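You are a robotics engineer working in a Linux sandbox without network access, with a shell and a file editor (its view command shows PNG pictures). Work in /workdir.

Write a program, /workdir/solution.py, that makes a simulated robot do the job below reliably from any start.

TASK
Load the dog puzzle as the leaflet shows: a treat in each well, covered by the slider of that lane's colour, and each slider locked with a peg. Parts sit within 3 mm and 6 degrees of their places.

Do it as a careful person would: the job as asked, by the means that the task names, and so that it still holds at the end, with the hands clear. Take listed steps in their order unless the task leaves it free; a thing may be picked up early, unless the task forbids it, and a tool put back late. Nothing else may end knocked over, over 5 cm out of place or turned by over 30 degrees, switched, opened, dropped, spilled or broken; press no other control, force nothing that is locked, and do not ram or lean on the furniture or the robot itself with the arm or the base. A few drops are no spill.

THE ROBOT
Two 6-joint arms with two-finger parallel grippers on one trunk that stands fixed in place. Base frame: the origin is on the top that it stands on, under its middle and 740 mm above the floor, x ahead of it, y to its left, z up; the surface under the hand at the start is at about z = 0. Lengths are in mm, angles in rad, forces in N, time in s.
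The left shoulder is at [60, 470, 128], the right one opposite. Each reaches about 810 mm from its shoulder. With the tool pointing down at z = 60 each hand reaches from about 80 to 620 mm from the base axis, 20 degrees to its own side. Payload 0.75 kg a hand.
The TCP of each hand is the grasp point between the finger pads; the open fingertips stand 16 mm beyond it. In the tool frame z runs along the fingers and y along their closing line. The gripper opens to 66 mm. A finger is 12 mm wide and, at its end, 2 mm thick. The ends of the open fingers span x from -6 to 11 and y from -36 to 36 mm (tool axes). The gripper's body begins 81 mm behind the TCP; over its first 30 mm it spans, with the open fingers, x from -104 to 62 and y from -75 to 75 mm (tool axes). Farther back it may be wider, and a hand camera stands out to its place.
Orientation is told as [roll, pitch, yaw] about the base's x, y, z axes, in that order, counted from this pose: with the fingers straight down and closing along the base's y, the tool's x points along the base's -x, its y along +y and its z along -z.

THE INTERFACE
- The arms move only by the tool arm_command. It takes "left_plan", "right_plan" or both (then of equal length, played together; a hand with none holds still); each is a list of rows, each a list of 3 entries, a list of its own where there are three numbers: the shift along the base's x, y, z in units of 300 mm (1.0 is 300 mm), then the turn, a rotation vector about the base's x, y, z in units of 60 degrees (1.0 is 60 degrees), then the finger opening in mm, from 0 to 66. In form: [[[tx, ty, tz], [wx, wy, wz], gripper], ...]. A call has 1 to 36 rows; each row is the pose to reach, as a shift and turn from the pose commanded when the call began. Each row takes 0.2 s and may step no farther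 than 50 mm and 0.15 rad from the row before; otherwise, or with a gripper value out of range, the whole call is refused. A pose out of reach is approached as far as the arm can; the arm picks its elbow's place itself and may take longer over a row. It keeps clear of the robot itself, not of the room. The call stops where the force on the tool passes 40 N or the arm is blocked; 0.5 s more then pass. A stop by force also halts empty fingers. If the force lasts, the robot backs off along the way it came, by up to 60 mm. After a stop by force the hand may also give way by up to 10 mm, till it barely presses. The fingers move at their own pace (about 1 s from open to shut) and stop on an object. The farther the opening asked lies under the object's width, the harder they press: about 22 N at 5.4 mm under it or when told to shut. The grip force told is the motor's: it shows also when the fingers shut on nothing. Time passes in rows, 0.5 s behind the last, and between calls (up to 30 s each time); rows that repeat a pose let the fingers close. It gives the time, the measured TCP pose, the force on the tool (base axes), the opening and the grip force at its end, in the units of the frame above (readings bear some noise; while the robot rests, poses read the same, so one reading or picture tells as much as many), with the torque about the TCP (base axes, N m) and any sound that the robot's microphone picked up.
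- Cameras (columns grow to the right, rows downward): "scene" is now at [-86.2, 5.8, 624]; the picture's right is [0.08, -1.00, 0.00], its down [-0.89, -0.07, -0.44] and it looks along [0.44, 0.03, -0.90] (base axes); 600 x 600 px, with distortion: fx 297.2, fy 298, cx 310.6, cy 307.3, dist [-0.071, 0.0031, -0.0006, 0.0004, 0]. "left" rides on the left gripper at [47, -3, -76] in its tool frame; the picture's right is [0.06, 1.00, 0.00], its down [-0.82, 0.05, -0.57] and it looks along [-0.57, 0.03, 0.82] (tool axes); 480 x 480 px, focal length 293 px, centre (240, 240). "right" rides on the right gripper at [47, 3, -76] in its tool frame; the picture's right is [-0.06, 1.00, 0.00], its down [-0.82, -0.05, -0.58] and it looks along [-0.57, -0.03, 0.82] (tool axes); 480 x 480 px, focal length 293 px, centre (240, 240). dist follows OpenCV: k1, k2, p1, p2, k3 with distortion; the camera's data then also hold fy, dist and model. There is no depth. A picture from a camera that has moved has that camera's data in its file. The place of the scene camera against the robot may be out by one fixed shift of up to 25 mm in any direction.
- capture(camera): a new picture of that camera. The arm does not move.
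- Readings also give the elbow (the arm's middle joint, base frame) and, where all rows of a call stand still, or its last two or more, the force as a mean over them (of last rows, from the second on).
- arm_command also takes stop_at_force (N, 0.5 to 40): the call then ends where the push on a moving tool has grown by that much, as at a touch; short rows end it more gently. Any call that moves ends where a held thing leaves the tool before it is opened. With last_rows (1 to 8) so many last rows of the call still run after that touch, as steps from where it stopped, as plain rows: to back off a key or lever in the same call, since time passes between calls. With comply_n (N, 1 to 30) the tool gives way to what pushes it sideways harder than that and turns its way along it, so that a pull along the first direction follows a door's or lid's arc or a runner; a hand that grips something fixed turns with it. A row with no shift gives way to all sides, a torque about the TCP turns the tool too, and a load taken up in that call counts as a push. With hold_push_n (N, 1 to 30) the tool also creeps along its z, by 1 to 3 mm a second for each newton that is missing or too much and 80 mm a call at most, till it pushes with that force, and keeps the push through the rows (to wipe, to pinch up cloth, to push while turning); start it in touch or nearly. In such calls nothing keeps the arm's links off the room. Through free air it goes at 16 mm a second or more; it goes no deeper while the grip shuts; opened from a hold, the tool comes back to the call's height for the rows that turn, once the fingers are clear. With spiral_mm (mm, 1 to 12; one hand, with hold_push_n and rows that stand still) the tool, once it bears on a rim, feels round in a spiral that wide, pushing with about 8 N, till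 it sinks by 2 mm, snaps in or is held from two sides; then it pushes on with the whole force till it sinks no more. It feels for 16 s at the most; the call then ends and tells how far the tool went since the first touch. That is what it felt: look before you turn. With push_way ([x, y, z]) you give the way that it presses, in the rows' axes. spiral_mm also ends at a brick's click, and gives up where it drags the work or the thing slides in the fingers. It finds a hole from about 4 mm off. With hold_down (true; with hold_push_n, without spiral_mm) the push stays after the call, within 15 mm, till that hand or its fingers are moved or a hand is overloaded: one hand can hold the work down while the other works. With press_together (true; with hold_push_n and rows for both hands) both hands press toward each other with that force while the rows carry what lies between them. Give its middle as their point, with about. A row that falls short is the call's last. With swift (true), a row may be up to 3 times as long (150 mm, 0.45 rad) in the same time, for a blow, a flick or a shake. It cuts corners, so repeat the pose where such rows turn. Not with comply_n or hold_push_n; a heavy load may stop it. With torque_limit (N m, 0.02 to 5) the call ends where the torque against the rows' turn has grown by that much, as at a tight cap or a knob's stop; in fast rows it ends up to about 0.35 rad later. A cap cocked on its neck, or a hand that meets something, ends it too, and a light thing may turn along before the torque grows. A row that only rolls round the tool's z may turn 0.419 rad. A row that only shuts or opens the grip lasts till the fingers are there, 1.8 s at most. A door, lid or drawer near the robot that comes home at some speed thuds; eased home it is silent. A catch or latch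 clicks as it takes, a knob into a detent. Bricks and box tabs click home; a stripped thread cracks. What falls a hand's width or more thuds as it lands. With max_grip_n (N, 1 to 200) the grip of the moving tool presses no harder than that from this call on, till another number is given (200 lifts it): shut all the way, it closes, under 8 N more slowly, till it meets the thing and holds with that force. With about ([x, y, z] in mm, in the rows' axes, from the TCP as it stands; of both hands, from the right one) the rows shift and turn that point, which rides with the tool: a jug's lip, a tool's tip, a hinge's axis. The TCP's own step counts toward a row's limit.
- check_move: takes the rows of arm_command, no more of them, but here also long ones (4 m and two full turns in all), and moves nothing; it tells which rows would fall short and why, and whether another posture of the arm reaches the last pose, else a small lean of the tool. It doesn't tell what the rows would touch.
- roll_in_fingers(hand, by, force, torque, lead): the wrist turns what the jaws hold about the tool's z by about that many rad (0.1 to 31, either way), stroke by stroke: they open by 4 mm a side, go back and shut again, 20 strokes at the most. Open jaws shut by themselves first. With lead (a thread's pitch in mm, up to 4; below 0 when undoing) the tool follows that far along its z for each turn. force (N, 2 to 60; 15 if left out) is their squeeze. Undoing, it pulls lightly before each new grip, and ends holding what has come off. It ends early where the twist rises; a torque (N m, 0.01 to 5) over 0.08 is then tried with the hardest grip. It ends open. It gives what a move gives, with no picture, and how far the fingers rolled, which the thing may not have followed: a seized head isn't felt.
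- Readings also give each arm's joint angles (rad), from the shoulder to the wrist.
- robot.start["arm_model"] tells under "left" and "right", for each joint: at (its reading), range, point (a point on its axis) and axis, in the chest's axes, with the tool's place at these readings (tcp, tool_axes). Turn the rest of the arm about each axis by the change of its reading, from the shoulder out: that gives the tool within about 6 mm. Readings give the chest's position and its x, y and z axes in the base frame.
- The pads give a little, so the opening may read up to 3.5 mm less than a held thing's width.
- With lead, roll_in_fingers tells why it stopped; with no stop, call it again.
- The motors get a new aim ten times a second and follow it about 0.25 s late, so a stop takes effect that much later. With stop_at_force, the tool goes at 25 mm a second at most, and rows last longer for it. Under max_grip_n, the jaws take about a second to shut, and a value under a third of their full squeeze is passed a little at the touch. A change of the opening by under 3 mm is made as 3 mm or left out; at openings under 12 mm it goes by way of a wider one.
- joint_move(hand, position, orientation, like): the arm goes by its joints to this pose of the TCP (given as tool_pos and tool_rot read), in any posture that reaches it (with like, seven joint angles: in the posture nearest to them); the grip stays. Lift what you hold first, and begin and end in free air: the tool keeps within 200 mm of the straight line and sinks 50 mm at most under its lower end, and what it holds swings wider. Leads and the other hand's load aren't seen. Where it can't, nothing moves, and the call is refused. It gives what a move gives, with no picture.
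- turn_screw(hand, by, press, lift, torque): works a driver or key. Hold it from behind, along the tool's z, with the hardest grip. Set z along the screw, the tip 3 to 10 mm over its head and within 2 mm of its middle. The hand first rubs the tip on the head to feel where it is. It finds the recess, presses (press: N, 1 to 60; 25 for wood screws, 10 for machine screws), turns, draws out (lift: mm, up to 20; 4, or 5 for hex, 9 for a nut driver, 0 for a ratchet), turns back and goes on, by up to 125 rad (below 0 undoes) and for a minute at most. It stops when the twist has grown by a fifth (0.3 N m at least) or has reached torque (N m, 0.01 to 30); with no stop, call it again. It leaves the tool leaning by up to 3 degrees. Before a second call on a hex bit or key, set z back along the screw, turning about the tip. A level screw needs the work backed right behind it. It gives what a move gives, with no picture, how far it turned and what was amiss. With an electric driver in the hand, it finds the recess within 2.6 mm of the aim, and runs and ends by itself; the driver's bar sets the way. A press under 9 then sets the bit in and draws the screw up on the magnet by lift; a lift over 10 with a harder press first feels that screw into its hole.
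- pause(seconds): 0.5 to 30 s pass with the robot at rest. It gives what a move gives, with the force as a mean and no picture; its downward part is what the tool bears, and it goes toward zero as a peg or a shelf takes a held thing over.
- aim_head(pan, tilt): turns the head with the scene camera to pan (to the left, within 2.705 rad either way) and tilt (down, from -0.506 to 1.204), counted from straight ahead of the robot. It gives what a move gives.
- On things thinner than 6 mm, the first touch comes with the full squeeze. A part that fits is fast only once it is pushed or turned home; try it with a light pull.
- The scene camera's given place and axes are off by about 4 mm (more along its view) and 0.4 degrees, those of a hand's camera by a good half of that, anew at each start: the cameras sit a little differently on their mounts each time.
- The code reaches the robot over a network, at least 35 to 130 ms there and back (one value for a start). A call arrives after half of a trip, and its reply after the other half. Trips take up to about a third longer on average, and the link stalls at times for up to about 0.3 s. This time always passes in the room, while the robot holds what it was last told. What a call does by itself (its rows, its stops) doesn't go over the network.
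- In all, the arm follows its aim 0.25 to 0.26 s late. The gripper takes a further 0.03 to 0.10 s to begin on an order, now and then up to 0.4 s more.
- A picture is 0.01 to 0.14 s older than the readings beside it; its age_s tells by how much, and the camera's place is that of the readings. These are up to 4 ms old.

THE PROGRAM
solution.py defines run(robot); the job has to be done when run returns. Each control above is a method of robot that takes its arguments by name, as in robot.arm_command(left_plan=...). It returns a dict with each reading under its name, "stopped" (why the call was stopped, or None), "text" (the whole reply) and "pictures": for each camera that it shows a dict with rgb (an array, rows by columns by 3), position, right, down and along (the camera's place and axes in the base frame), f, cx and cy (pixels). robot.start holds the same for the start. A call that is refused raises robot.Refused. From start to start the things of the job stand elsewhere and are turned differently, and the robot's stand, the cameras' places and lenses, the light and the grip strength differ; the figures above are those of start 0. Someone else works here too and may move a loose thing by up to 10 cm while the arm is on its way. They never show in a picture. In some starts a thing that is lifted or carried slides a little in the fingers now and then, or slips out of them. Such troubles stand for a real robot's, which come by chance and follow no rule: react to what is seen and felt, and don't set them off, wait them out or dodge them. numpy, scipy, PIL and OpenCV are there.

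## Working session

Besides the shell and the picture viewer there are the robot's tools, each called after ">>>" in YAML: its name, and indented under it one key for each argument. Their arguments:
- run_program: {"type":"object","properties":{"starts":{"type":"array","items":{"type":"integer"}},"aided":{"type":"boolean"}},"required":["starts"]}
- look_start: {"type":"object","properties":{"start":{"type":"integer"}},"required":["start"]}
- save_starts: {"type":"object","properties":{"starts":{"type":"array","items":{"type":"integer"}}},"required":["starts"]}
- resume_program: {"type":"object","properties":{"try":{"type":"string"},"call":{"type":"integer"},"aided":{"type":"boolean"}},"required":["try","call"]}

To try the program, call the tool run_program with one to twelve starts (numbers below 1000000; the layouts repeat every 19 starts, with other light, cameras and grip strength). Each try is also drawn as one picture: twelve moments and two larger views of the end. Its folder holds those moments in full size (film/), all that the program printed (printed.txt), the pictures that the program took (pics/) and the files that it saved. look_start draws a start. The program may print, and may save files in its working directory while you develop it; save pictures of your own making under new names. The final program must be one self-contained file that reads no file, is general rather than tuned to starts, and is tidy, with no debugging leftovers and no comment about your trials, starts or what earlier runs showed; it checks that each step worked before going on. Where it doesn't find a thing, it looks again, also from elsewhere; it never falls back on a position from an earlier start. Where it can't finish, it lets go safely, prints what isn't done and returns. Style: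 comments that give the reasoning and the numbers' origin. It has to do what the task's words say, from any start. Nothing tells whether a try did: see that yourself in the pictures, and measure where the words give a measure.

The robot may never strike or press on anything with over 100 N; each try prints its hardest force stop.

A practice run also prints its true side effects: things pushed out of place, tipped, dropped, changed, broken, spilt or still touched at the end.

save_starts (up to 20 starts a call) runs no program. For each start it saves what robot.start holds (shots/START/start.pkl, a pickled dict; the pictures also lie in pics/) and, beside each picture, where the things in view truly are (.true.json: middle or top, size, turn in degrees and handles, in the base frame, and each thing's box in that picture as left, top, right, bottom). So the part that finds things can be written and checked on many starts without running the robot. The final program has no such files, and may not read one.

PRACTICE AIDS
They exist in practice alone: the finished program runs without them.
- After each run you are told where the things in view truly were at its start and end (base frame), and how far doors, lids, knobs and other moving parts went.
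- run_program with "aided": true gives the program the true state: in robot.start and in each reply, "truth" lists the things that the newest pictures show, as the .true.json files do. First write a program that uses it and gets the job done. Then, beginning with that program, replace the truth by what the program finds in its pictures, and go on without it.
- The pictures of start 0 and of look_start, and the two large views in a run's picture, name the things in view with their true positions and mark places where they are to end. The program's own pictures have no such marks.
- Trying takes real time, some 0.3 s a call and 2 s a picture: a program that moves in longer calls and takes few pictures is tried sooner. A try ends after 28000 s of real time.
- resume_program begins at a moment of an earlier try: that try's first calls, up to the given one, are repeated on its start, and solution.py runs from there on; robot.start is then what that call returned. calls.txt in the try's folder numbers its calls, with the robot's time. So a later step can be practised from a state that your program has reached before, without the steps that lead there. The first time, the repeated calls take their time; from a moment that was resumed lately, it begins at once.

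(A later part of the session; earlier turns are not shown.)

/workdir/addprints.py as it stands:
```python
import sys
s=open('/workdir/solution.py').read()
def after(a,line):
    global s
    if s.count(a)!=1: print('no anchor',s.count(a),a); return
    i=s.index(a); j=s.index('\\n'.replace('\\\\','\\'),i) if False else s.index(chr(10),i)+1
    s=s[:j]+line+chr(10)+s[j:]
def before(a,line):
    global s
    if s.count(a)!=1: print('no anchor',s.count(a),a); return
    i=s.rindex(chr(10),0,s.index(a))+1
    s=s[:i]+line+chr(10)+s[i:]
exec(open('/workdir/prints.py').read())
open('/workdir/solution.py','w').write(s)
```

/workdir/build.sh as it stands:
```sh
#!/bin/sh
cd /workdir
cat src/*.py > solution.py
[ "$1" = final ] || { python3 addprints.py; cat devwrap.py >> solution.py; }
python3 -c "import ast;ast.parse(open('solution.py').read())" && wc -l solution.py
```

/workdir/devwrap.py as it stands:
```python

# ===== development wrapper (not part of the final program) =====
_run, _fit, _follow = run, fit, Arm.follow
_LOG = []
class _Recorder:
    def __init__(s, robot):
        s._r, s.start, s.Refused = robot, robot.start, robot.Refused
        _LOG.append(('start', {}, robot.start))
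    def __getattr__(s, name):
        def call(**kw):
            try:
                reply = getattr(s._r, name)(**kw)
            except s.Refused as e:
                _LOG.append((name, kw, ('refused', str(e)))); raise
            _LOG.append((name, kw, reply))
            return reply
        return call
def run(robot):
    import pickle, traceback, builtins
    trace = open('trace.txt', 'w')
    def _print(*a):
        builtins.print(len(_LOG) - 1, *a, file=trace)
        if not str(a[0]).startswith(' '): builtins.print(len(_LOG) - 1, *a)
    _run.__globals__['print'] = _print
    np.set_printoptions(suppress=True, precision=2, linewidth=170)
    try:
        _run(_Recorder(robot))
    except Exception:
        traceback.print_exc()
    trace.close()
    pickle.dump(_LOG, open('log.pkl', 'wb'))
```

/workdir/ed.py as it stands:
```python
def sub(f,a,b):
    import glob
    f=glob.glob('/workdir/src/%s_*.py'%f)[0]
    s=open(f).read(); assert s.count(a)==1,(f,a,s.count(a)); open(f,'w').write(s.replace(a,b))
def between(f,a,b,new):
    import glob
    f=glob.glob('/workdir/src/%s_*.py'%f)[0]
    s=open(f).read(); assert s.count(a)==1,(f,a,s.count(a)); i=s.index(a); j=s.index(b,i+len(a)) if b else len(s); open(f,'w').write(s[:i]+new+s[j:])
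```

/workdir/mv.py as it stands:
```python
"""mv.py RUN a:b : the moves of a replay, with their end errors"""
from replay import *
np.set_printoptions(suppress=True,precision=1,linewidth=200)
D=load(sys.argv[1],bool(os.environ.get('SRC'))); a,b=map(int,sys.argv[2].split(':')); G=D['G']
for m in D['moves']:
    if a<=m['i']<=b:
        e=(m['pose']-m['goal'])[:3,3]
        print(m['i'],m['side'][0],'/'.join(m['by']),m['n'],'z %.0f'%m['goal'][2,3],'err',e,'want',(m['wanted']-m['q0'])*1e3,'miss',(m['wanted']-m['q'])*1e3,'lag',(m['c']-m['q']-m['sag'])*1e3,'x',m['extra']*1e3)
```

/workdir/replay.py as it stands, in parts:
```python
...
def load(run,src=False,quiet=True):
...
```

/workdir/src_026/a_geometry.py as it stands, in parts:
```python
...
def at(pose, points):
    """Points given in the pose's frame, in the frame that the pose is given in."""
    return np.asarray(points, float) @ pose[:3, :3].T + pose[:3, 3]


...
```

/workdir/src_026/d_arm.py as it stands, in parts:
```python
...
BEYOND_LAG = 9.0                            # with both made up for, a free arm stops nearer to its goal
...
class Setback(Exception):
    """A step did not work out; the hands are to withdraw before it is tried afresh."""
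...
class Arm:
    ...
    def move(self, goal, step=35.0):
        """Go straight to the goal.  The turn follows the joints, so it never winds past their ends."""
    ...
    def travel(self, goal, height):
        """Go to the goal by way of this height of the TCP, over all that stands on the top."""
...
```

View /workdir/v/m.png

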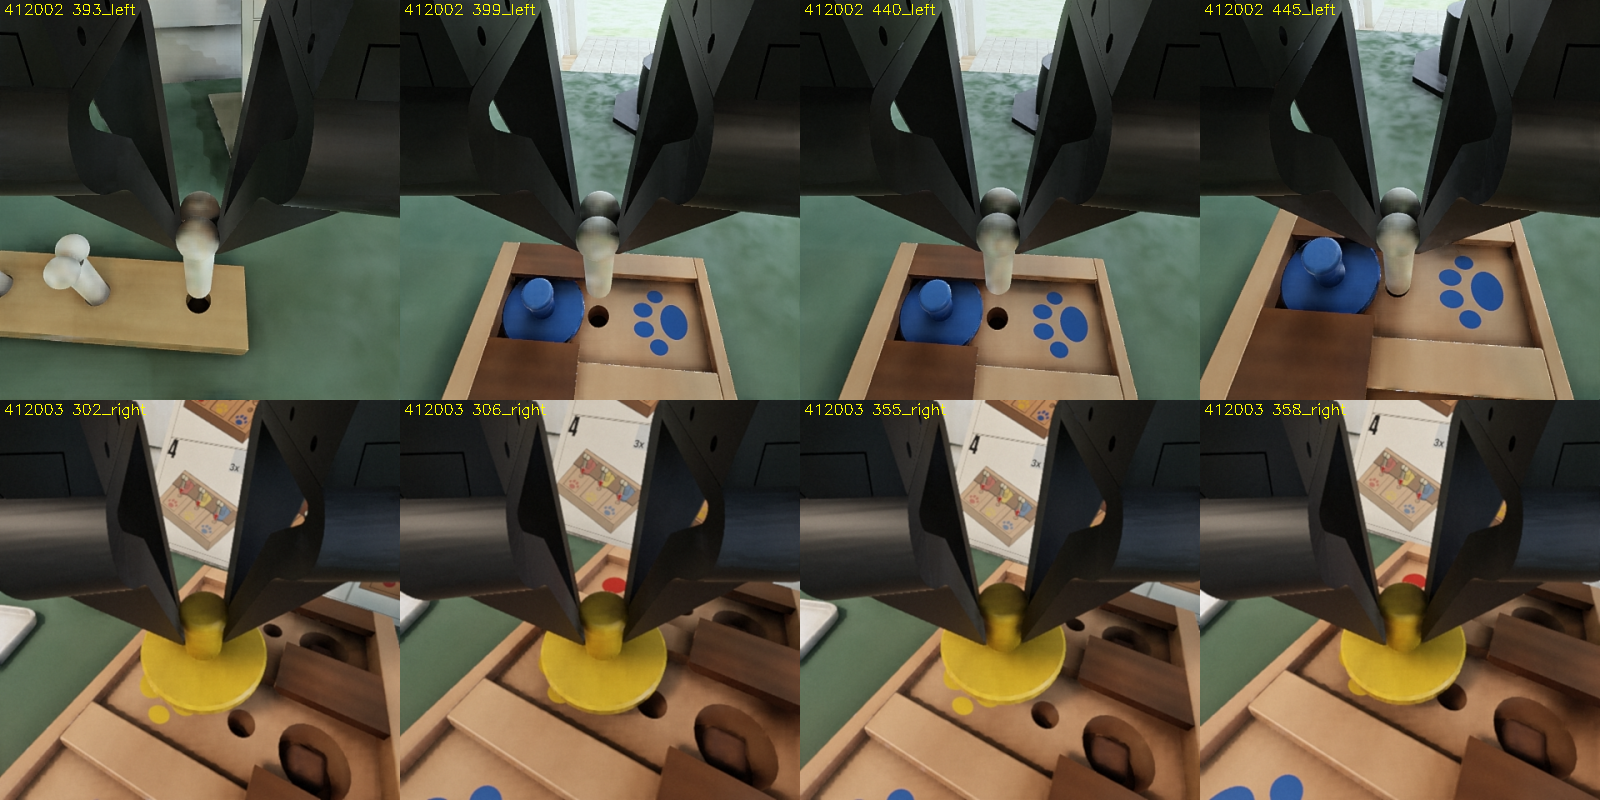

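```bash
cd /workdir && cat > zcol.py <<'E'
import replay,sys,pickle
from replay import *
D=load(sys.argv[1]+'/'); out=[]; 
for m in D['moves']:
    if m['by'][0]=='settle':
        e=(m['pose']-m['goal'])[:3,3]
        if out and np.allclose(out[-1]['goal'],m['goal']) and out[-1]['last']==m['i0']: out[-1]['e'].append(e); out[-1]['last']=m['i']
        else: out.append(dict(run=sys.argv[1],i=m['i'],by=m['by'][1],goal=m['goal'],e=[e],last=m['i']))
pickle.dump(out,open('cache/zcol_%s.pkl'%sys.argv[1],'wb'))
E
(ls runs | grep -E '^021'; echo 027_start412002; echo 027_start412003; ls runs | grep -E '^020' | head -5) | OMP_NUM_THREADS=1 timeout 570 xargs -P2 -n1 python zcol.py >/dev/null; python - <<'E'
import pickle,glob,numpy as np
np.set_printoptions(suppress=True,precision=1,linewidth=170)
S=sum((pickle.load(open(f,'rb')) for f in glob.glob('/workdir/cache/zcol_*')),[])
print(len(S),'attempts',np.bincount([len(s['e']) for s in S]))
S.sort(key=lambda s:-max([e[2] for e in s['e'][1:]],default=0))
for s in S[:10]: print(s['run'],s['i'],s['by'],np.array(s['e'])[:,2],np.hypot(*np.array(s['e'])[:,:2].T))
print('first attempt',np.sort([s['e'][0][2] for s in S])[::-1][:6],'lowest',np.sort([min(e[2] for e in s['e']) for s in S])[:6])
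E
```

```text
943 attempts [  0 596 169  73  45  19  12   5  24]
027_start412002 361 lower [-0.2 -0.9 -3.5 -1.9  0.8 -1.6  4.6 -1.1] [0.8 1.1 1.1 2.3 0.8 0.8 0.5 0.8]
027_start412002 78 deliver [ 0.8 -0.3  4.3 -3.6  2.2 -4.7  3.   3. ] [0.7 0.9 0.7 1.4 0.5 1.1 0.4 0.5]
021_start30007 397 lower [ 1.  -1.6  4.3 -0.8] [0.6 2.  2.2 0.5]
021_start30013 470 lower [-1.9 -1.8  1.4 -2.8  1.6 -1.4  4.2 -0.1] [1.1 0.6 0.8 0.7 0.9 0.5 0.8 0.4]
021_start30007 68 lower [-3.9 -2.8  4.1  4.1  1.3 -1.2 -3.3 -1.1] [0.6 2.  1.2 1.5 0.9 0.7 0.9 0.9]
021_start30013 156 lower [-2.4  4.  -2. ] [0.5 0.8 0. ]
020_start20005 68 lower [-2.2 -2.  -1.7 -1.7  0.3  1.2  3.9  1.7] [0.5 0.4 0.3 0.4 0.8 0.8 1.7 0.7]
020_start20004 64 aim [-2.2  2.9  2.8 -3.   2.5 -5.2  3.6 -0.8] [1.5 1.7 1.5 1.8 0.9 0.6 0.7 0.5]
027_start412003 344 travel [4.  3.5] [2.9 0.9]
021_start30011 158 lower [-3.9 -4.5 -0.   2.1 -2.7  3.5 -1.3 -0.7] [0.5 1.1 0.8 0.1 0.4 0.7 0.6 1.4]
first attempt [5.6 5.5 5.  4.5 4.4 4.3] lowest [-10.2  -8.3  -8.2  -6.4  -6.1  -5.2]
```

```bash
cd /workdir && sed -n 358,382p runs/026_start412002/calls.txt | tr '\n' ';'; echo; echo; sed -n 269,296p runs/026_start412003/calls.txt | tr '\n' ';'; echo; python - <<'E'
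import pickle,glob,numpy as np
np.set_printoptions(suppress=True,precision=1,linewidth=170)
S=sum((pickle.load(open(f,'rb')) for f in glob.glob('/workdir/cache/zcol_*')),[])
S.sort(key=lambda s:min(e[2] for e in s['e']))
for s in S[:6]: print(s['run'],s['i'],s['by'],np.array(s['e'])[:,2],np.hypot(*np.array(s['e'])[:,:2].T))
E
python mv.py 027_start412002/ 355:372 | cut -c1-230
```

```text
358 421.0 s pause;359 421.1 s capture;360 422.6 s arm_command;361 423.5 s arm_command;362 424.3 s arm_command;363 425.2 s arm_command;364 426.4 s arm_command;365 427.7 s arm_command;366 431.0 s arm_command;367 432.0 s arm_command;368 433.2 s arm_command;369 434.1 s arm_command;370 434.9 s arm_command;371 435.8 s arm_command;372 437.2 s arm_command;373 438.7 s arm_command;374 440.1 s arm_command;375 441.6 s arm_command;376 443.3 s arm_command;377 444.3 s arm_command;378 446.4 s arm_command;379 446.5 s capture;380 449.4 s arm_command;381 450.6 s pause;382 450.7 s capture;

269 311.2 s arm_command;270 312.3 s pause;271 312.4 s capture;272 313.2 s arm_command;273 314.2 s arm_command;274 315.1 s arm_command;275 316.4 s arm_command;276 317.1 s arm_command;277 319.4 s arm_command;278 320.5 s arm_command;279 321.3 s arm_command;280 322.3 s arm_command;281 323.1 s arm_command;282 323.9 s arm_command;283 324.7 s arm_command;284 325.5 s arm_command;285 326.3 s arm_command;286 327.1 s arm_command;287 327.9 s arm_command;288 329.3 s arm_command;289 330.8 s arm_command;290 332.2 s arm_command;291 333.6 s arm_command;292 335.2 s arm_command;293 336.4 s arm_command;294 339.2 s arm_command;295 339.3 s capture;296 343.0 s arm_command;
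020_start20003 79 lower [ -1.8  -3.2  -3.    2.7   0.7   1.5   3.2 -10.2] [1.7 0.5 1.3 2.7 1.2 1.5 1.8 2.5]
020_start20003 127 travel [-8.3 -0.4] [1.4 0.5]
021_start30008 199 travel [-8.2  0.5] [3.6 2.9]
020_start20003 70 travel [ 1.2  1.2 -6.4] [3.6 3.4 1.8]
021_start30007 388 aim [ 2.1  1.2 -0.3 -6.1 -1.  -3.2  0.9] [0.8 1.1 0.7 0.9 0.7 1.  0.4]
027_start412003 260 travel [-5.2] [1.5]
356 l settle/aim 4 z 107 err [ 0.5 -0.9  2.9] want [ -0.8  45.6  42.8  -4.9 -29.    7.3] miss [-0.   2.6  4.2 -1.4  1.2  2.7] lag [-3.1 18.8 10.6  1.1 -5.5  0.8] x [-1.1  3.7 -0.7  5.  -2.7 -4.5]
357 l settle/aim 1 z 107 err [-0.3  1.1 -2.3] want [-0.   2.6  4.2 -1.4  1.2  2.7] miss [ 0.4 -4.1  0.6 -0.5 -5.6  1.1] lag [-2.8 13.1  8.5  1.4 -3.9  0.3] x [-1.1  4.7  1.   4.4 -2.3 -3.4]
358 l settle/aim 1 z 107 err [ 0.1 -0.2 -2.4] want [ 0.4 -4.1  0.6 -0.5 -5.6  1.1] miss [ 0.5 -3.4 -1.2 -1.9  2.6  0.1] lag [ -0.9 -12.9   7.   -0.2  -5.9  -0.3] x [-1.   3.1  1.2  4.2 -4.5 -2.9]
361 l settle/lower 1 z 106 err [-0.4 -0.7 -0.2] want [ 1.8 -6.8 11.4 -3.4 -5.4  0.1] miss [ 2.1 -2.6  4.3 -3.4 -0.5  1.3] lag [  3.1 -12.   12.6  -1.7  -9.    0.9] x [-1.   3.1  1.2  4.2 -4.5 -2.9]
362 l settle/lower 1 z 106 err [ 0.7 -0.8 -0.9] want [ 2.1 -2.6  4.3 -3.4 -0.5  1.3] miss [-1.6 -7.4 11.2  1.8 -4.  -1.4] lag [  0.3 -17.8  21.1   2.2 -12.6  -1.3] x [-0.1  2.   3.   2.8 -4.7 -2.4]
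363 l settle/lower 1 z 106 err [ 0.9 -0.6 -3.5] want [-1.6 -7.4 11.2  1.8 -4.  -1.4] miss [-2.  -7.3  2.4  1.7  2.7 -2. ] lag [ -4.7 -20.7  16.8   7.8  -7.6  -7.4] x [-0.8 -0.9  7.4  3.6 -6.3 -2.9]
364 l settle/lower 1 z 106 err [-0.4  2.3 -1.9] want [-2.  -7.3  2.4  1.7  2.7 -2. ] miss [  0.6  -2.7  -0.8  -1.6 -10.5   0.9] lag [ -3.  -19.1  14.5   5.2 -11.7  -5.3] x [-1.6 -3.9  8.4  4.2 -5.2 -3.7]
365 l settle/lower 1 z 106 err [ 0.1 -0.8  0.8] want [  0.6  -2.7  -0.8  -1.6 -10.5   0.9] miss [ 0.3 -0.2  3.  -1.1  1.4  0.5] lag [ -0.3 -17.6   6.4   0.1 -12.   -0.4] x [-1.3 -4.9  8.1  3.6 -9.4 -3.4]
366 l settle/lower 1 z 106 err [-0.8  0.1 -1.6] want [ 0.3 -0.2  3.  -1.1  1.4  0.5] miss [  0.7   4.5 -13.9   1.6  10.2   0.5] lag [  1.5 -13.    2.4   2.3   5.4  -0.2] x [-1.2 -5.   9.3  3.2 -8.8 -3.2]
367 l settle/lower 1 z 106 err [ 0.5 -0.2  4.6] want [  0.7   4.5 -13.9   1.6  10.2   0.5] miss [-1.   5.7  4.1  0.3 -2.9 -0.7] lag [ 0.1 15.   0.9  6.7 -3.6 -1.2] x [-0.9 -3.2  3.7  3.9 -4.7 -3. ]
368 l settle/lower 1 z 106 err [ 0.6  0.6 -1.1] want [-1.   5.7  4.1  0.3 -2.9 -0.7] miss [-0.7  1.4 -6.3 -1.4  3.  -0.6] lag [-4.  12.9  6.   5.1 -6.9 -5.2] x [-1.3 -0.9  5.3  4.  -5.9 -3.3]
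369 l lower/place 3 z 99 err [-0.3 -0.7  0.4] want [ -0.7  -2.6  22.   -1.4 -21.3  -0.2] miss [ 1.5 -4.6 10.2 -2.5 -5.4  1.6] lag [ -1.5 -14.   18.5  -0.8 -13.9  -3.8] x [-1.   3.1  1.2  4.2 -4.5 -2.9]
370 l lower/place 4 z 93 err [ 0.  -0.2 -3.6] want [  1.5  -7.3  36.   -2.5 -28.5   2. ] miss [-0.  -4.9 -2.7  0.2  4.6  1.4] lag [  1.  -14.3   5.5   1.9  -3.9   1. ] x [-1.   3.1  1.2  4.2 -4.5 -2.9]
371 l lower/place 2 z 87 err [ 0.2 -0.5 -3.5] want [ -0.   -6.5  20.9   0.2 -17.5   1.8] miss [-0.2 -7.4  2.3  0.1  2.1  3.1] lag [  0.6 -16.8  10.5   3.1  -6.4   2.7] x [-1.   3.1  1.2  4.2 -4.5 -2.9]
372 l lower/place 2 z 81 err [ 0.4 -0.8 -0.3] want [ -0.2  -8.   24.1   0.  -19.1   3.4] miss [-0.3 -3.1  4.7 -0.5  0.4  3. ] lag [ -0.6 -12.4  13.    2.8  -8.1   2.6] x [-1.   3.1  1.2  4.2 -4.5 -2.9]
```

```bash
cd /workdir && python mv.py 020_start20003/ 74:92 | cut -c1-230; python - <<'E'
import pickle,numpy as np
np.set_printoptions(suppress=True,precision=1,linewidth=200)
L=pickle.load(open('/workdir/runs/020_start20003/log.pkl','rb'))
for i in range(78,90):
    n,kw,r=L[i]
    if n=='arm_command': print(i,len(kw['left_plan']),np.array(kw['left_plan'][-1][0])*300,np.array(kw['left_plan'][-1][1])*60,r['left_tool_pos'],r['left_contact_force'],r['time'])
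E
```

```text
75 l settle/aim 3 z 66 err [-0.5 -0.2 -2.5] want [   0.4   -2.4  102.6    2.7 -107.5   -4. ] miss [ 1.   0.2 -8.8 -0.2  9.7  0.3] lag [ 1.4 19.   1.4  3.7  0.4 -5.2] x [-1.6  6.3  3.2  1.4 -5.3 -3. ]
76 l settle/aim 1 z 66 err [-0.3 -0.1  1.2] want [ 1.   0.2 -8.8 -0.2  9.7  0.3] miss [ 0.6 -3.3 10.2 -0.4 -9.5  1. ] lag [ 1.4 15.6  2.9  2.1 -7.  -2.5] x [-1.2  6.4 -0.3  1.3 -1.4 -2.9]
79 l settle/lower 1 z 65 err [ 0.7 -1.6 -1.8] want [ -0.2  -9.5  27.5   0.9 -23.1   2.4] miss [ -0.4 -11.1  15.2  -0.1  -3.8   3.1] lag [ -0.3 -17.2  21.9   3.8  -9.2   2.7] x [-1.2  6.4 -0.3  1.3 -1.4 -2.9]
80 l settle/lower 1 z 65 err [ 0.4  0.2 -3.2] want [ -0.4 -11.1  15.2  -0.1  -3.8   3.1] miss [-0.4 -6.6  2.2 -1.3 -0.8  3.1] lag [ -2.4 -17.2  14.9   2.1  -7.8   4. ] x [-1.4  1.9  5.7  1.3 -2.9 -1.7]
81 l settle/lower 1 z 65 err [-0.8  1.  -3. ] want [-0.4 -6.6  2.2 -1.3 -0.8  3.1] miss [ 1.2 -4.  -2.1 -0.6 -2.3  2.7] lag [ -2.3 -17.2  11.5  -2.3  -9.6   4.8] x [-1.5 -0.7  6.6  0.8 -3.3 -0.4]
82 l settle/lower 1 z 65 err [-0.3 -2.7  2.7] want [ 1.2 -4.  -2.1 -0.6 -2.3  2.7] miss [1.1 0.8 6.7 1.4 5.5 1.9] lag [  2.  -13.9   5.5  -0.5  -2.7   5.1] x [-1.  -2.3  5.8  0.6 -4.2  0.7]
83 l settle/lower 1 z 65 err [-0.   1.2  0.7] want [1.1 0.8 6.7 1.4 5.5 1.9] miss [-0.6  6.5 -9.9  0.6  2.7  0.6] lag [ 0.8 11.7  5.5  4.3  4.7  4.5] x [-0.6 -2.   8.5  1.1 -2.   1.4]
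84 l settle/lower 1 z 65 err [-0.1  1.5  1.5] want [-0.6  6.5 -9.9  0.6  2.7  0.6] miss [-0.9  7.1 -8.4  1.5 -0.7 -6.6] lag [ -2.7  20.2 -10.9   5.4   2.4  -2.5] x [-0.9  0.6  4.5  1.4 -0.9  1.7]
85 l settle/lower 1 z 65 err [ 0.9 -1.6  3.2] want [-0.9  7.1 -8.4  1.5 -0.7 -6.6] miss [-1.   0.4  9.3  0.6 -1.   0.3] lag [-4.2 16.4  3.5  5.1 -3.8 -3.2] x [-1.2  3.5  1.1  2.  -1.2 -1. ]
86 l settle/lower 1 z 65 err [  0.3   2.5 -10.2] want [-1.   0.4  9.3  0.6 -1.   0.3] miss [ -0.2  -1.4 -30.8  -3.9  21.8   2.4] lag [ -3.8  14.6 -19.    0.9  16.1   0.5] x [-1.6  3.6  4.9  2.2 -1.6 -0.9]
87 l lower/place 3 z 59 err [-1.5  0.5 -0. ] want [ -0.2   0.1 -13.9  -3.8   3.3   1.5] miss [ 1.   1.  -1.8  3.7 -2.8  0.5] lag [-2.2 18.3 -9.1  2.5 -0.2  0.1] x [-1.2  6.4 -0.3  1.3 -1.4 -2.9]
88 l lower/place 4 z 53 err [-0.4  0.7 -1.4] want [  1.    3.2  14.    3.8 -20.6  -0.4] miss [-0.7  1.1 -6.4  3.4  2.7 -1.3] lag [ 0.1 19.9  0.2  7.2 -2.7 -3.7] x [-1.2  6.4 -0.3  1.3 -1.4 -2.9]
89 l lower/place 3 z 47 err [-0.  -0.4  2.7] want [ -0.7   3.8   8.2   3.5 -14.6  -2.2] miss [-1.2  3.7  1.8  4.1 -1.5  1.5] lag [-3.8 22.6  8.5  7.9 -6.9 -3.9] x [-1.2  6.4 -0.3  1.3 -1.4 -2.9]
90 l settle/deliver 1 z 47 err [ 0.7 -0.   0.3] want [-1.2  3.7  1.8  4.1 -1.5  1.5] miss [-1.1  0.5  0.  -0.2  0.7  2. ] lag [-4.2 19.4  6.7  3.7 -4.7  1.6] x [-1.2  6.4 -0.3  1.3 -1.4 -2.9]
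91 l settle/deliver 1 z 47 err [ 0.5  0.1 -0.1] want [-1.1  0.5  0.  -0.2  0.7  2. ] miss [-1.1 -0.  -0.2  0.7  0.4 -3.1] lag [-4.7 19.1  6.5  3.5  1.8 -2.7] x [-1.6  6.6 -0.3  1.3 -1.1 -2.1]
79 1 [-0.4  0.2  8.7] [-1.1 -0.5 -0.3] [212.5, -91.0, 65.6] [6.1, -17.9, 1.0] 109.2
80 1 [-1.5  0.3  0.7] [-0.   0.  -0.2] [212.2, -89.2, 64.2] [5.6, -19.2, -0.1] 110.1
81 1 [-1.8 -0.5  1.3] [-0.2  0.2 -0.2] [210.9, -88.5, 64.4] [-0.6, 1.3, -3.9] 110.9
82 1 [ 3.3 -2.3  5.7] [-1.  -0.3  0.2] [211.6, -92.1, 70.0] [5.1, -18.0, -0.5] 111.8
83 1 [ -0.4   6.3 -17.2] [ 2.7  0.4 -0. ] [211.7, -88.3, 68.1] [1.9, -8.5, 1.8] 112.6
84 1 [-0.9 -3.4  1.1] [-0.5 -0.2 -0.2] [211.6, -88.0, 68.9] [-3.5, 12.7, -0.6] 113.4
85 1 [-0.2 -1.8 -0.5] [-0.3 -0.1  0.4] [212.7, -91.0, 70.5] [0.7, -0.5, 0.9] 114.3
86 1 [-1.   2.9 -5.6] [ 0.8  0.2 -0.1] [212.0, -87.0, 57.2] [0.4, -1.4, -0.5] 115.2
87 3 [-0.2 -2.5 -0.7] [-0.6  0.2  0. ] [210.3, -89.0, 61.5] [-4.0, 12.9, -1.2] 116.5
88 4 [  2.9   2.2 -11.2] [ 0.5 -0.2  0.5] [211.4, -88.8, 54.2] [-0.4, 0.6, 1.8] 117.9
89 3 [-1.9 -0.6 -5.9] [0.  0.  0.1] [211.9, -89.9, 52.3] [0.1, -1.6, 3.2] 119.2
```

```bash
cd /workdir && python - <<'E'
import pickle,glob,numpy as np
np.set_printoptions(suppress=True,precision=2,linewidth=170)
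S=sum((pickle.load(open(f,'rb')) for f in glob.glob('/workdir/cache/zcol_*')),[])
tol=dict(aim=1,lower=.7,deliver=.6,pick=1,travel=3)
for by in ('pick','aim','lower','deliver'):
    Q=[np.array(s['e']) for s in S if s['by']==by]
    for grow in (0,.1,.2):
        fin=[];n=[];left=0
        for e in Q:
            d=np.linalg.norm(e*(1,1,1/3),axis=1); ok=d<tol[by]*(1+grow*np.arange(len(e)))
            k=np.argmax(ok) if ok.any() else len(e)-1; left+=(not ok.any()) and len(e)==8
            fin.append(np.hypot(*e[k,:2])); n.append(k+1)
        print(by,len(Q),grow,'tries %.2f'%np.mean(n),'ran out',left,'rms %.2f'%np.sqrt(np.mean(np.square(fin))),'worst',np.sort(fin)[::-1][:5])
E
```

```text
pick 282 0 tries 1.72 ran out 0 rms 0.59 worst [0.99 0.99 0.98 0.97 0.96]
pick 282 0.1 tries 1.62 ran out 0 rms 0.62 worst [1.15 1.15 1.12 1.12 1.12]
pick 282 0.2 tries 1.58 ran out 0 rms 0.64 worst [1.5  1.41 1.18 1.17 1.15]
aim 130 0 tries 2.08 ran out 1 rms 0.58 worst [1.62 1.37 0.98 0.96 0.96]
aim 130 0.1 tries 1.90 ran out 0 rms 0.61 worst [1.37 1.09 1.09 1.06 1.05]
aim 130 0.2 tries 1.85 ran out 0 rms 0.65 worst [1.55 1.37 1.15 1.12 1.12]
lower 142 0 tries 2.63 ran out 9 rms 0.58 worst [2.48 2.15 2.03 1.37 1.19]
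lower 142 0.1 tries 2.33 ran out 1 rms 0.54 worst [2.48 1.08 0.9  0.89 0.86]
lower 142 0.2 tries 2.14 ran out 0 rms 0.54 worst [1.25 1.15 1.11 1.01 0.94]
deliver 42 0 tries 3.69 ran out 7 rms 0.51 worst [1.59 1.02 0.93 0.72 0.57]
deliver 42 0.1 tries 3.10 ran out 1 rms 0.48 worst [0.93 0.73 0.7  0.65 0.63]
deliver 42 0.2 tries 2.81 ran out 0 rms 0.50 worst [0.85 0.77 0.74 0.73 0.7 ]
```

```bash
cd /workdir && python - <<'E'
from ed import *
between('d',"        Every stop scatters by about 0.8 mm","    def travel(",'''        Every stop scatters by about 0.8 mm, so a tighter tolerance takes a few tries; it
        widens with each, lest the last one be a bad one.  Height counts a third, as it never
        has to be as exact.  A joint that sticks and slips can miss by 10 mm, but not twice running.
        """
        learnt, was_high = self.extra_lag, False
        for attempt in range(10):
            missing = self.move(goal, step)
            error = at(self.pose, point) - at(goal, point)
            if np.linalg.norm(error * (1, 1, 1 / 3)) < tolerance * (1 + 0.15 * attempt):
                return
            if was_high and error[2] > BEYOND_LAG:
                self.extra_lag = learnt
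                raise Setback(f"something is in the {self.side} hand's way")
            was_high = error[2] > BEYOND_LAG
            self.extra_lag = np.clip(self.extra_lag + 0.4 * missing, learnt - 0.012, learnt + 0.012)
        self.extra_lag = learnt             # what did not help is not kept

''')
E
./build.sh; grep -n "no longer there" -B6 runs/027_start412002/trace.txt | cut -c1-200; grep -n "no longer there" -A3 runs/027_start412002/trace.txt| tail -3 | cut -c1-200;  grep -n "no longer there" -B2 -A2 runs/021_start30012/trace.txt | cut -c1-200
```

```text
1544 solution.py
26-161    lower treat short 0.5 tip [ 0.66  1.06 12.32]
27-162    lower treat short 0.4 tip [-0.06  0.88  6.32]
28-163    lower treat short 0.5 tip [-0.57  1.08  0.52]
29-169    check treat in the red lane share 0.34 [ 0.04 -1.3  -0.39] [-0.    0.01  2.76]
30-176    close slider share 0.95 [ 195. -228.    0.] [ 197.3  -227.82    0.01]
31-176  slider for the blue lane right cost 0.1 [ 197.3  -227.82    0.01] rest None
32:180 slider for the blue lane: the slider is no longer there
33-186    close slider share 0.98 [ 276. -189.    0.] [ 276.64 -188.31    0.41]
34-186  slider for the blue lane right cost 0.1 [ 276.64 -188.31    0.41] rest None
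35-198    held slider 1.00 0.30 [ 0.45 -0.01 -0.43] [ 0.19 -0.59 -0.  ]
36-209    close slider share 0.92 [150.   3.   0.] [149.38   3.36   0.26]
37-209  slider for the red lane left cost 0.1 [149.38   3.36   0.26] rest None
38:217 slider for the red lane: the slider is no longer there
39-226    close slider share 0.00 [150.   3.   0.] [150.   3.   0.]
40-233    close slider share 1.00 [126.  84.   0.] [127.58  87.76   1.15]
```

>>> run_program:
  starts: [412010,412004,523001,523002,523003,523004,523005,523006,523007,523008,523009,523010]

```text
start 412010: the program ran to its end; ended at 666 s after 554 calls; force stops 0; side effects: none; picture: runs/028_start412010/film.png
truly, at the start (base frame, mm): dog puzzle board middle [273.0, 52.0, 24.0], turned -12.0 degrees; liver treat middle [217.0, 407.0, 13.0], turned -83.0 degrees; red slider middle [269.0, -330.0, 17.0], turned -124.0 degrees; bone peg middle [445.0, 421.0, 41.0], turned -25.0 degrees; liver treat middle [239.0, 351.0, 13.0], turned -63.0 degrees; yellow slider middle [408.0, -197.0, 17.0], turned -129.0 degrees; bone peg middle [417.0, 362.0, 41.0], turned -25.0 degrees; liver treat middle [261.0, 295.0, 13.0], turned -43.0 degrees; blue slider middle [190.0, -157.0, 17.0], turned -59.0 degrees; bone peg middle [390.0, 303.0, 41.0], turned -25.0 degrees; peg block middle [417.0, 362.0, 11.0], turned -115.0 degrees; treat dish middle [239.0, 351.0, 5.0], turned -68.0 degrees; leaflet middle [600.0, 118.0, 133.0], turned -92.0 degrees
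truly, at the end (base frame, mm): dog puzzle board middle [273.0, 52.0, 24.0], turned -12.0 degrees; red slider middle [205.0, 105.0, 51.0], turned -61.0 degrees; bone peg middle [196.0, 68.0, 48.0], turned -12.0 degrees; yellow slider middle [281.0, 89.0, 51.0], turned -84.0 degrees; bone peg middle [273.0, 52.0, 48.0], turned -12.0 degrees; blue slider middle [358.0, 73.0, 51.0], turned -21.0 degrees; bone peg middle [349.0, 36.0, 48.0], turned -12.0 degrees; treat dish middle [239.0, 351.0, 5.0], turned -68.0 degrees; peg block middle [417.0, 362.0, 11.0], turned -115.0 degrees; potted coleus middle [650.0, -469.0, 136.0], turned -90.0 degrees
260 slider for the yellow lane: the slider is no longer there
554 The puzzle is loaded.

start 412004: the program ran to its end; ended at 586 s after 499 calls; force stops 0; side effects: none; picture: runs/028_start412004/film.png
truly, at the start (base frame, mm): dog puzzle board middle [245.0, 58.0, 24.0], turned -100.0 degrees; liver treat middle [296.0, 382.0, 13.0], turned -139.0 degrees; red slider middle [214.0, -304.0, 17.0], turned 85.0 degrees; bone peg middle [457.0, 355.0, 41.0], turned -1.0 degrees; liver treat middle [262.0, 332.0, 13.0], turned -119.0 degrees; yellow slider middle [378.0, -128.0, 17.0], turned 12.0 degrees; bone peg middle [456.0, 290.0, 41.0], turned -1.0 degrees; liver treat middle [228.0, 282.0, 13.0], turned -99.0 degrees; blue slider middle [164.0, -164.0, 17.0], turned -139.0 degrees; bone peg middle [455.0, 225.0, 41.0], turned -1.0 degrees; leaflet middle [632.0, -23.0, 133.0], turned -92.0 degrees; treat dish middle [262.0, 332.0, 5.0], turned -124.0 degrees; peg block middle [456.0, 290.0, 11.0], turned -91.0 degrees
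truly, at the end (base frame, mm): dog puzzle board middle [245.0, 58.0, 24.0], turned -100.0 degrees; red slider middle [297.0, 129.0, 51.0], turned -163.0 degrees; bone peg middle [245.0, 58.0, 48.0], turned -101.0 degrees; yellow slider middle [282.0, 51.0, 51.0], turned 5.0 degrees; bone peg middle [230.0, -18.0, 48.0], turned -101.0 degrees; blue slider middle [268.0, -26.0, 51.0], turned -169.0 degrees; bone peg middle [259.0, 135.0, 48.0], turned -100.0 degrees; treat dish middle [262.0, 332.0, 5.0], turned -124.0 degrees; peg block middle [456.0, 290.0, 11.0], turned -91.0 degrees; potted coleus middle [650.0, -469.0, 136.0], turned -90.0 degrees
176 slider for the blue lane: the slider is no longer there
499 The puzzle is loaded.

start 523001: the program ran to its end; ended at 584 s after 494 calls; force stops 0; side effects: none; picture: runs/028_start523001/film.png
truly, at the start (base frame, mm): dog puzzle board middle [300.0, 55.0, 24.0], turned -173.0 degrees; liver treat middle [195.0, 367.0, 13.0], turned -77.0 degrees; red slider middle [416.0, -255.0, 17.0], turned 31.0 degrees; bone peg middle [397.0, 361.0, 41.0], turned -14.0 degrees; liver treat middle [223.0, 314.0, 13.0], turned -57.0 degrees; yellow slider middle [391.0, -111.0, 17.0], turned -116.0 degrees; bone peg middle [381.0, 298.0, 41.0], turned -14.0 degrees; liver treat middle [251.0, 261.0, 13.0], turned -37.0 degrees; blue slider middle [123.0, -107.0, 17.0], turned 45.0 degrees; bone peg middle [366.0, 235.0, 41.0], turned -14.0 degrees; peg block middle [381.0, 298.0, 11.0], turned -104.0 degrees; treat dish middle [223.0, 314.0, 5.0], turned -62.0 degrees; leaflet middle [583.0, 94.0, 133.0], turned -85.0 degrees
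truly, at the end (base frame, mm): dog puzzle board middle [300.0, 55.0, 24.0], turned -172.0 degrees; red slider middle [382.0, 28.0, 51.0], turned 112.0 degrees; bone peg middle [300.0, 56.0, 48.0], turned 8.0 degrees; yellow slider middle [307.0, 17.0, 51.0], turned -92.0 degrees; bone peg middle [223.0, 45.0, 48.0], turned 7.0 degrees; blue slider middle [228.0, 7.0, 51.0], turned 60.0 degrees; bone peg middle [378.0, 65.0, 48.0], turned 7.0 degrees; treat dish middle [223.0, 314.0, 5.0], turned -62.0 degrees; peg block middle [381.0, 298.0, 11.0], turned -104.0 degrees; potted coleus middle [650.0, -469.0, 136.0], turned -90.0 degrees
494 The puzzle is loaded.

start 523002: the program ran to its end; ended at 558 s after 479 calls; force stops 0; side effects: none; picture: runs/028_start523002/film.png
truly, at the start (base frame, mm): dog puzzle board middle [245.0, 58.0, 24.0], turned -100.0 degrees; liver treat middle [296.0, 382.0, 13.0], turned -139.0 degrees; red slider middle [214.0, -304.0, 17.0], turned 85.0 degrees; bone peg middle [457.0, 355.0, 41.0], turned -1.0 degrees; liver treat middle [262.0, 332.0, 13.0], turned -119.0 degrees; yellow slider middle [378.0, -128.0, 17.0], turned 12.0 degrees; bone peg middle [456.0, 290.0, 41.0], turned -1.0 degrees; liver treat middle [228.0, 282.0, 13.0], turned -99.0 degrees; blue slider middle [164.0, -164.0, 17.0], turned -139.0 degrees; bone peg middle [455.0, 225.0, 41.0], turned -1.0 degrees; treat dish middle [262.0, 332.0, 5.0], turned -124.0 degrees; leaflet middle [632.0, -23.0, 133.0], turned -92.0 degrees; peg block middle [456.0, 290.0, 11.0], turned -91.0 degrees
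truly, at the end (base frame, mm): dog puzzle board middle [245.0, 58.0, 24.0], turned -100.0 degrees; red slider middle [297.0, 129.0, 51.0], turned -163.0 degrees; bone peg middle [230.0, -18.0, 48.0], turned -101.0 degrees; yellow slider middle [282.0, 51.0, 51.0], turned 5.0 degrees; bone peg middle [245.0, 59.0, 48.0], turned -101.0 degrees; blue slider middle [268.0, -26.0, 51.0], turned -173.0 degrees; bone peg middle [259.0, 135.0, 48.0], turned -101.0 degrees; treat dish middle [262.0, 332.0, 5.0], turned -124.0 degrees; peg block middle [455.0, 291.0, 11.0], turned -91.0 degrees; potted coleus middle [650.0, -469.0, 136.0], turned -90.0 degrees
479 The puzzle is loaded.

start 523003: the program ran to its end; ended at 539 s after 466 calls; force stops 0; side effects: none; picture: runs/028_start523003/film.png
truly, at the start (base frame, mm): dog puzzle board middle [218.0, 27.0, 24.0], turned -29.0 degrees; liver treat middle [276.0, 428.0, 13.0], turned -102.0 degrees; red slider middle [408.0, -326.0, 17.0], turned -149.0 degrees; bone peg middle [420.0, 406.0, 41.0], turned -20.0 degrees; liver treat middle [278.0, 368.0, 13.0], turned -82.0 degrees; yellow slider middle [417.0, -228.0, 17.0], turned 131.0 degrees; bone peg middle [397.0, 345.0, 41.0], turned -20.0 degrees; liver treat middle [281.0, 308.0, 13.0], turned -62.0 degrees; blue slider middle [183.0, -210.0, 17.0], turned -66.0 degrees; bone peg middle [374.0, 284.0, 41.0], turned -20.0 degrees; peg block middle [397.0, 345.0, 11.0], turned -110.0 degrees; treat dish middle [278.0, 368.0, 5.0], turned -87.0 degrees; leaflet middle [596.0, 92.0, 133.0], turned -91.0 degrees
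truly, at the end (base frame, mm): dog puzzle board middle [218.0, 27.0, 24.0], turned -29.0 degrees; red slider middle [169.0, 97.0, 51.0], turned -89.0 degrees; bone peg middle [150.0, 65.0, 48.0], turned -29.0 degrees; yellow slider middle [238.0, 60.0, 51.0], turned -176.0 degrees; bone peg middle [219.0, 27.0, 48.0], turned -29.0 degrees; blue slider middle [306.0, 23.0, 51.0], turned -44.0 degrees; bone peg middle [287.0, -10.0, 48.0], turned -29.0 degrees; treat dish middle [278.0, 368.0, 5.0], turned -87.0 degrees; peg block middle [397.0, 345.0, 11.0], turned -110.0 degrees; potted coleus middle [650.0, -469.0, 136.0], turned -90.0 degrees
130 The treat for the yellow lane seems 5.9 mm and 0 degrees off its place (shadows in the well blur this); the fingers cannot reach it down there.
466 The puzzle is loaded.

start 523004: the program ran to its end; ended at 582 s after 490 calls; force stops 0; side effects: none; picture: runs/028_start523004/film.png
truly, at the start (base frame, mm): dog puzzle board middle [273.0, -3.0, 24.0], turned -164.0 degrees; liver treat middle [196.0, 348.0, 13.0], turned -114.0 degrees; red slider middle [466.0, -384.0, 17.0], turned 84.0 degrees; bone peg middle [403.0, 346.0, 41.0], turned 0.0 degrees; liver treat middle [186.0, 289.0, 13.0], turned -94.0 degrees; yellow slider middle [332.0, -166.0, 17.0], turned 168.0 degrees; bone peg middle [402.0, 281.0, 41.0], turned 0.0 degrees; liver treat middle [177.0, 230.0, 13.0], turned -74.0 degrees; blue slider middle [157.0, -308.0, 17.0], turned -28.0 degrees; bone peg middle [402.0, 216.0, 41.0], turned 0.0 degrees; leaflet middle [547.0, 7.0, 133.0], turned -92.0 degrees; peg block middle [402.0, 281.0, 11.0], turned -90.0 degrees; treat dish middle [186.0, 289.0, 5.0],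 turned -99.0 degrees
truly, at the end (base frame, mm): dog puzzle board middle [273.0, -3.0, 24.0], turned -164.0 degrees; red slider middle [359.0, -18.0, 51.0], turned 151.0 degrees; bone peg middle [198.0, -24.0, 48.0], turned 16.0 degrees; yellow slider middle [285.0, -39.0, 51.0], turned -137.0 degrees; bone peg middle [273.0, -3.0, 48.0], turned 16.0 degrees; blue slider middle [209.0, -60.0, 51.0], turned 4.0 degrees; bone peg middle [348.0, 18.0, 48.0], turned 16.0 degrees; treat dish middle [186.0, 289.0, 5.0], turned -99.0 degrees; peg block middle [402.0, 282.0, 11.0], turned -91.0 degrees; potted coleus middle [651.0, -519.0, 136.0], turned -90.0 degrees
132 The treat for the yellow lane seems 1.1 mm and 5 degrees off its place (shadows in the well blur this); the fingers cannot reach it down there.
181 The treat for the red lane seems 3.0 mm and 3 degrees off its place (shadows in the well blur this); the fingers cannot reach it down there.
419 peg for the yellow lane: the peg is not in its place
490 The puzzle is loaded.

start 523005: the program ran to its end; ended at 657 s after 560 calls; force stops 0; side effects: none; picture: runs/028_start523005/film.png
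truly, at the start (base frame, mm): dog puzzle board middle [316.0, 87.0, 24.0], turned 175.0 degrees; liver treat middle [267.0, 406.0, 13.0], turned -107.0 degrees; red slider middle [284.0, -396.0, 17.0], turned -54.0 degrees; bone peg middle [394.0, 440.0, 41.0], turned 16.0 degrees; liver treat middle [265.0, 346.0, 13.0], turned -87.0 degrees; yellow slider middle [372.0, -159.0, 17.0], turned 148.0 degrees; bone peg middle [412.0, 377.0, 41.0], turned 16.0 degrees; liver treat middle [264.0, 286.0, 13.0], turned -67.0 degrees; blue slider middle [182.0, -251.0, 17.0], turned 121.0 degrees; bone peg middle [431.0, 315.0, 41.0], turned 16.0 degrees; treat dish middle [265.0, 346.0, 5.0], turned -92.0 degrees; leaflet middle [600.0, 92.0, 133.0], turned -93.0 degrees; peg block middle [412.0, 377.0, 11.0], turned -74.0 degrees
truly, at the end (base frame, mm): dog puzzle board middle [316.0, 86.0, 24.0], turned 175.0 degrees; red slider middle [391.0, 41.0, 51.0], turned 29.0 degrees; bone peg middle [238.0, 94.0, 48.0], turned -5.0 degrees; yellow slider middle [311.0, 49.0, 51.0], turned -142.0 degrees; bone peg middle [394.0, 79.0, 48.0], turned -6.0 degrees; blue slider middle [234.0, 56.0, 51.0], turned 172.0 degrees; bone peg middle [316.0, 86.0, 48.0], turned -5.0 degrees; treat dish middle [265.0, 346.0, 5.0], turned -92.0 degrees; peg block middle [413.0, 377.0, 11.0], turned -74.0 degrees; potted coleus middle [651.0, -469.0, 136.0], turned -90.0 degrees
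560 The puzzle is loaded.

start 523006: the program ran to its end; ended at 618 s after 533 calls; force stops 0; side effects: none; picture: runs/028_start523006/film.png
truly, at the start (base frame, mm): dog puzzle board middle [289.0, -59.0, 24.0], turned -13.0 degrees; liver treat middle [179.0, 241.0, 13.0], turned -89.0 degrees; red slider middle [419.0, -442.0, 17.0], turned 153.0 degrees; bone peg middle [361.0, 296.0, 41.0], turned -23.0 degrees; liver treat middle [196.0, 183.0, 13.0], turned -69.0 degrees; yellow slider middle [466.0, -276.0, 17.0], turned -133.0 degrees; bone peg middle [336.0, 236.0, 41.0], turned -23.0 degrees; liver treat middle [213.0, 126.0, 13.0], turned -49.0 degrees; blue slider middle [281.0, -239.0, 17.0], turned -39.0 degrees; bone peg middle [311.0, 176.0, 41.0], turned -23.0 degrees; peg block middle [336.0, 236.0, 11.0], turned -113.0 degrees; treat dish middle [196.0, 183.0, 5.0], turned -74.0 degrees; leaflet middle [625.0, 22.0, 133.0], turned -92.0 degrees
truly, at the end (base frame, mm): dog puzzle board middle [289.0, -59.0, 24.0], turned -13.0 degrees; red slider middle [220.0, -6.0, 51.0], turned -148.0 degrees; bone peg middle [365.0, -76.0, 48.0], turned -13.0 degrees; yellow slider middle [296.0, -21.0, 51.0], turned -112.0 degrees; bone peg middle [289.0, -59.0, 48.0], turned -12.0 degrees; blue slider middle [374.0, -39.0, 51.0], turned -32.0 degrees; bone peg middle [213.0, -42.0, 48.0], turned -12.0 degrees; peg block middle [335.0, 233.0, 11.0], turned -113.0 degrees; treat dish middle [196.0, 183.0, 5.0], turned -74.0 degrees; potted coleus middle [650.0, -569.0, 136.0], turned -90.0 degrees
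533 The puzzle is loaded.

start 523007: the program ran to its end; ended at 620 s after 549 calls; force stops 0; side effects: none; picture: runs/028_start523007/film.png
truly, at the start (base frame, mm): dog puzzle board middle [235.0, 94.0, 24.0], turned -4.0 degrees; liver treat middle [259.0, 412.0, 13.0], turned -90.0 degrees; red slider middle [517.0, -272.0, 17.0], turned 73.0 degrees; bone peg middle [400.0, 392.0, 41.0], turned -4.0 degrees; liver treat middle [274.0, 354.0, 13.0], turned -70.0 degrees; yellow slider middle [348.0, -53.0, 17.0], turned -100.0 degrees; bone peg middle [396.0, 327.0, 41.0], turned -4.0 degrees; liver treat middle [289.0, 296.0, 13.0], turned -50.0 degrees; blue slider middle [226.0, -102.0, 17.0], turned 142.0 degrees; bone peg middle [392.0, 263.0, 41.0], turned -4.0 degrees; peg block middle [396.0, 327.0, 11.0], turned -94.0 degrees; treat dish middle [274.0, 354.0, 5.0], turned -75.0 degrees; leaflet middle [564.0, 102.0, 133.0], turned -84.0 degrees
truly, at the end (base frame, mm): dog puzzle board middle [235.0, 94.0, 24.0], turned -4.0 degrees; red slider middle [161.0, 138.0, 51.0], turned 126.0 degrees; bone peg middle [157.0, 99.0, 48.0], turned -4.0 degrees; yellow slider middle [239.0, 132.0, 51.0], turned -85.0 degrees; bone peg middle [234.0, 94.0, 48.0], turned -4.0 degrees; blue slider middle [316.0, 126.0, 51.0], turned 137.0 degrees; bone peg middle [313.0, 88.0, 48.0], turned -5.0 degrees; treat dish middle [274.0, 354.0, 5.0], turned -75.0 degrees; peg block middle [396.0, 328.0, 11.0], turned -94.0 degrees; potted coleus middle [650.0, -469.0, 136.0], turned -90.0 degrees
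549 The puzzle is loaded.

start 523008: the program ran to its end; ended at 677 s after 553 calls; force stops 0; side effects: none; picture: runs/028_start523008/film.png
truly, at the start (base frame, mm): dog puzzle board middle [273.0, 52.0, 24.0], turned -12.0 degrees; liver treat middle [217.0, 407.0, 13.0], turned -83.0 degrees; red slider middle [269.0, -330.0, 17.0], turned -124.0 degrees; bone peg middle [445.0, 421.0, 41.0], turned -25.0 degrees; liver treat middle [239.0, 351.0, 13.0], turned -63.0 degrees; yellow slider middle [408.0, -197.0, 17.0], turned -129.0 degrees; bone peg middle [417.0, 362.0, 41.0], turned -25.0 degrees; liver treat middle [261.0, 295.0, 13.0], turned -43.0 degrees; blue slider middle [190.0, -157.0, 17.0], turned -59.0 degrees; bone peg middle [390.0, 303.0, 41.0], turned -25.0 degrees; treat dish middle [239.0, 351.0, 5.0], turned -68.0 degrees; peg block middle [417.0, 362.0, 11.0], turned -115.0 degrees; leaflet middle [600.0, 118.0, 133.0], turned -92.0 degrees
truly, at the end (base frame, mm): dog puzzle board middle [273.0, 52.0, 24.0], turned -12.0 degrees; red slider middle [205.0, 105.0, 51.0], turned -60.0 degrees; bone peg middle [196.0, 68.0, 48.0], turned -12.0 degrees; yellow slider middle [282.0, 89.0, 51.0], turned -76.0 degrees; bone peg middle [272.0, 52.0, 48.0], turned -12.0 degrees; blue slider middle [358.0, 73.0, 51.0], turned -21.0 degrees; bone peg middle [349.0, 36.0, 48.0], turned -12.0 degrees; treat dish middle [239.0, 351.0, 5.0], turned -68.0 degrees; peg block middle [417.0, 362.0, 11.0], turned -115.0 degrees; potted coleus middle [650.0, -469.0, 136.0], turned -90.0 degrees
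553 The puzzle is loaded.

start 523009: the program ran to its end; ended at 578 s after 462 calls; force stops 0; side effects: none; picture: runs/028_start523009/film.png
truly, at the start (base frame, mm): dog puzzle board middle [235.0, -17.0, 24.0], turned -134.0 degrees; liver treat middle [81.0, 313.0, 13.0], turned -76.0 degrees; red slider middle [370.0, -440.0, 17.0], turned 139.0 degrees; bone peg middle [375.0, 366.0, 41.0], turned -20.0 degrees; liver treat middle [110.0, 260.0, 13.0], turned -56.0 degrees; yellow slider middle [457.0, -194.0, 17.0], turned -175.0 degrees; bone peg middle [353.0, 305.0, 41.0], turned -20.0 degrees; liver treat middle [139.0, 208.0, 13.0], turned -36.0 degrees; blue slider middle [263.0, -253.0, 17.0], turned -20.0 degrees; bone peg middle [330.0, 244.0, 41.0], turned -20.0 degrees; leaflet middle [562.0, 81.0, 133.0], turned -84.0 degrees; peg block middle [353.0, 305.0, 11.0], turned -110.0 degrees; treat dish middle [110.0, 260.0, 5.0], turned -61.0 degrees
truly, at the end (base frame, mm): dog puzzle board middle [234.0, -17.0, 24.0], turned -134.0 degrees; red slider middle [317.0, 13.0, 51.0], turned -107.0 degrees; bone peg middle [234.0, -17.0, 48.0], turned -135.0 degrees; yellow slider middle [262.0, -43.0, 51.0], turned -95.0 degrees; bone peg middle [180.0, -72.0, 48.0], turned -134.0 degrees; blue slider middle [208.0, -99.0, 51.0], turned 43.0 degrees; bone peg middle [289.0, 40.0, 48.0], turned -134.0 degrees; peg block middle [352.0, 305.0, 11.0], turned -110.0 degrees; potted coleus middle [600.0, -519.0, 136.0], turned -90.0 degrees; treat dish middle [110.0, 260.0, 5.0], turned -61.0 degrees
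462 The puzzle is loaded.

start 523010: the program ran to its end; ended at 526 s after 464 calls; force stops 0; side effects: none; picture: runs/028_start523010/film.png
truly, at the start (base frame, mm): dog puzzle board middle [264.0, -1.0, 24.0], turned 149.0 degrees; liver treat middle [179.0, 338.0, 13.0], turned -88.0 degrees; red slider middle [405.0, -342.0, 17.0], turned -145.0 degrees; bone peg middle [394.0, 416.0, 41.0], turned -35.0 degrees; liver treat middle [196.0, 280.0, 13.0], turned -68.0 degrees; yellow slider middle [468.0, -153.0, 17.0], turned 170.0 degrees; bone peg middle [356.0, 362.0, 41.0], turned -35.0 degrees; liver treat middle [214.0, 223.0, 13.0], turned -48.0 degrees; blue slider middle [315.0, -237.0, 17.0], turned -113.0 degrees; bone peg middle [319.0, 309.0, 41.0], turned -35.0 degrees; treat dish middle [196.0, 280.0, 5.0], turned -73.0 degrees; peg block middle [356.0, 362.0, 11.0], turned -125.0 degrees; leaflet middle [594.0, 125.0, 133.0], turned -98.0 degrees
truly, at the end (base frame, mm): dog puzzle board middle [264.0, -1.0, 24.0], turned 149.0 degrees; red slider middle [311.0, -74.0, 51.0], turned -122.0 degrees; bone peg middle [197.0, 40.0, 48.0], turned -31.0 degrees; yellow slider middle [243.0, -33.0, 51.0], turned -161.0 degrees; bone peg middle [264.0, 0.0, 48.0], turned -32.0 degrees; blue slider middle [177.0, 8.0, 51.0], turned -87.0 degrees; bone peg middle [330.0, -41.0, 48.0], turned -32.0 degrees; peg block middle [356.0, 362.0, 11.0], turned -125.0 degrees; treat dish middle [196.0, 280.0, 5.0], turned -73.0 degrees; potted coleus middle [650.0, -469.0, 136.0], turned -90.0 degrees
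464 The puzzle is loaded.
```

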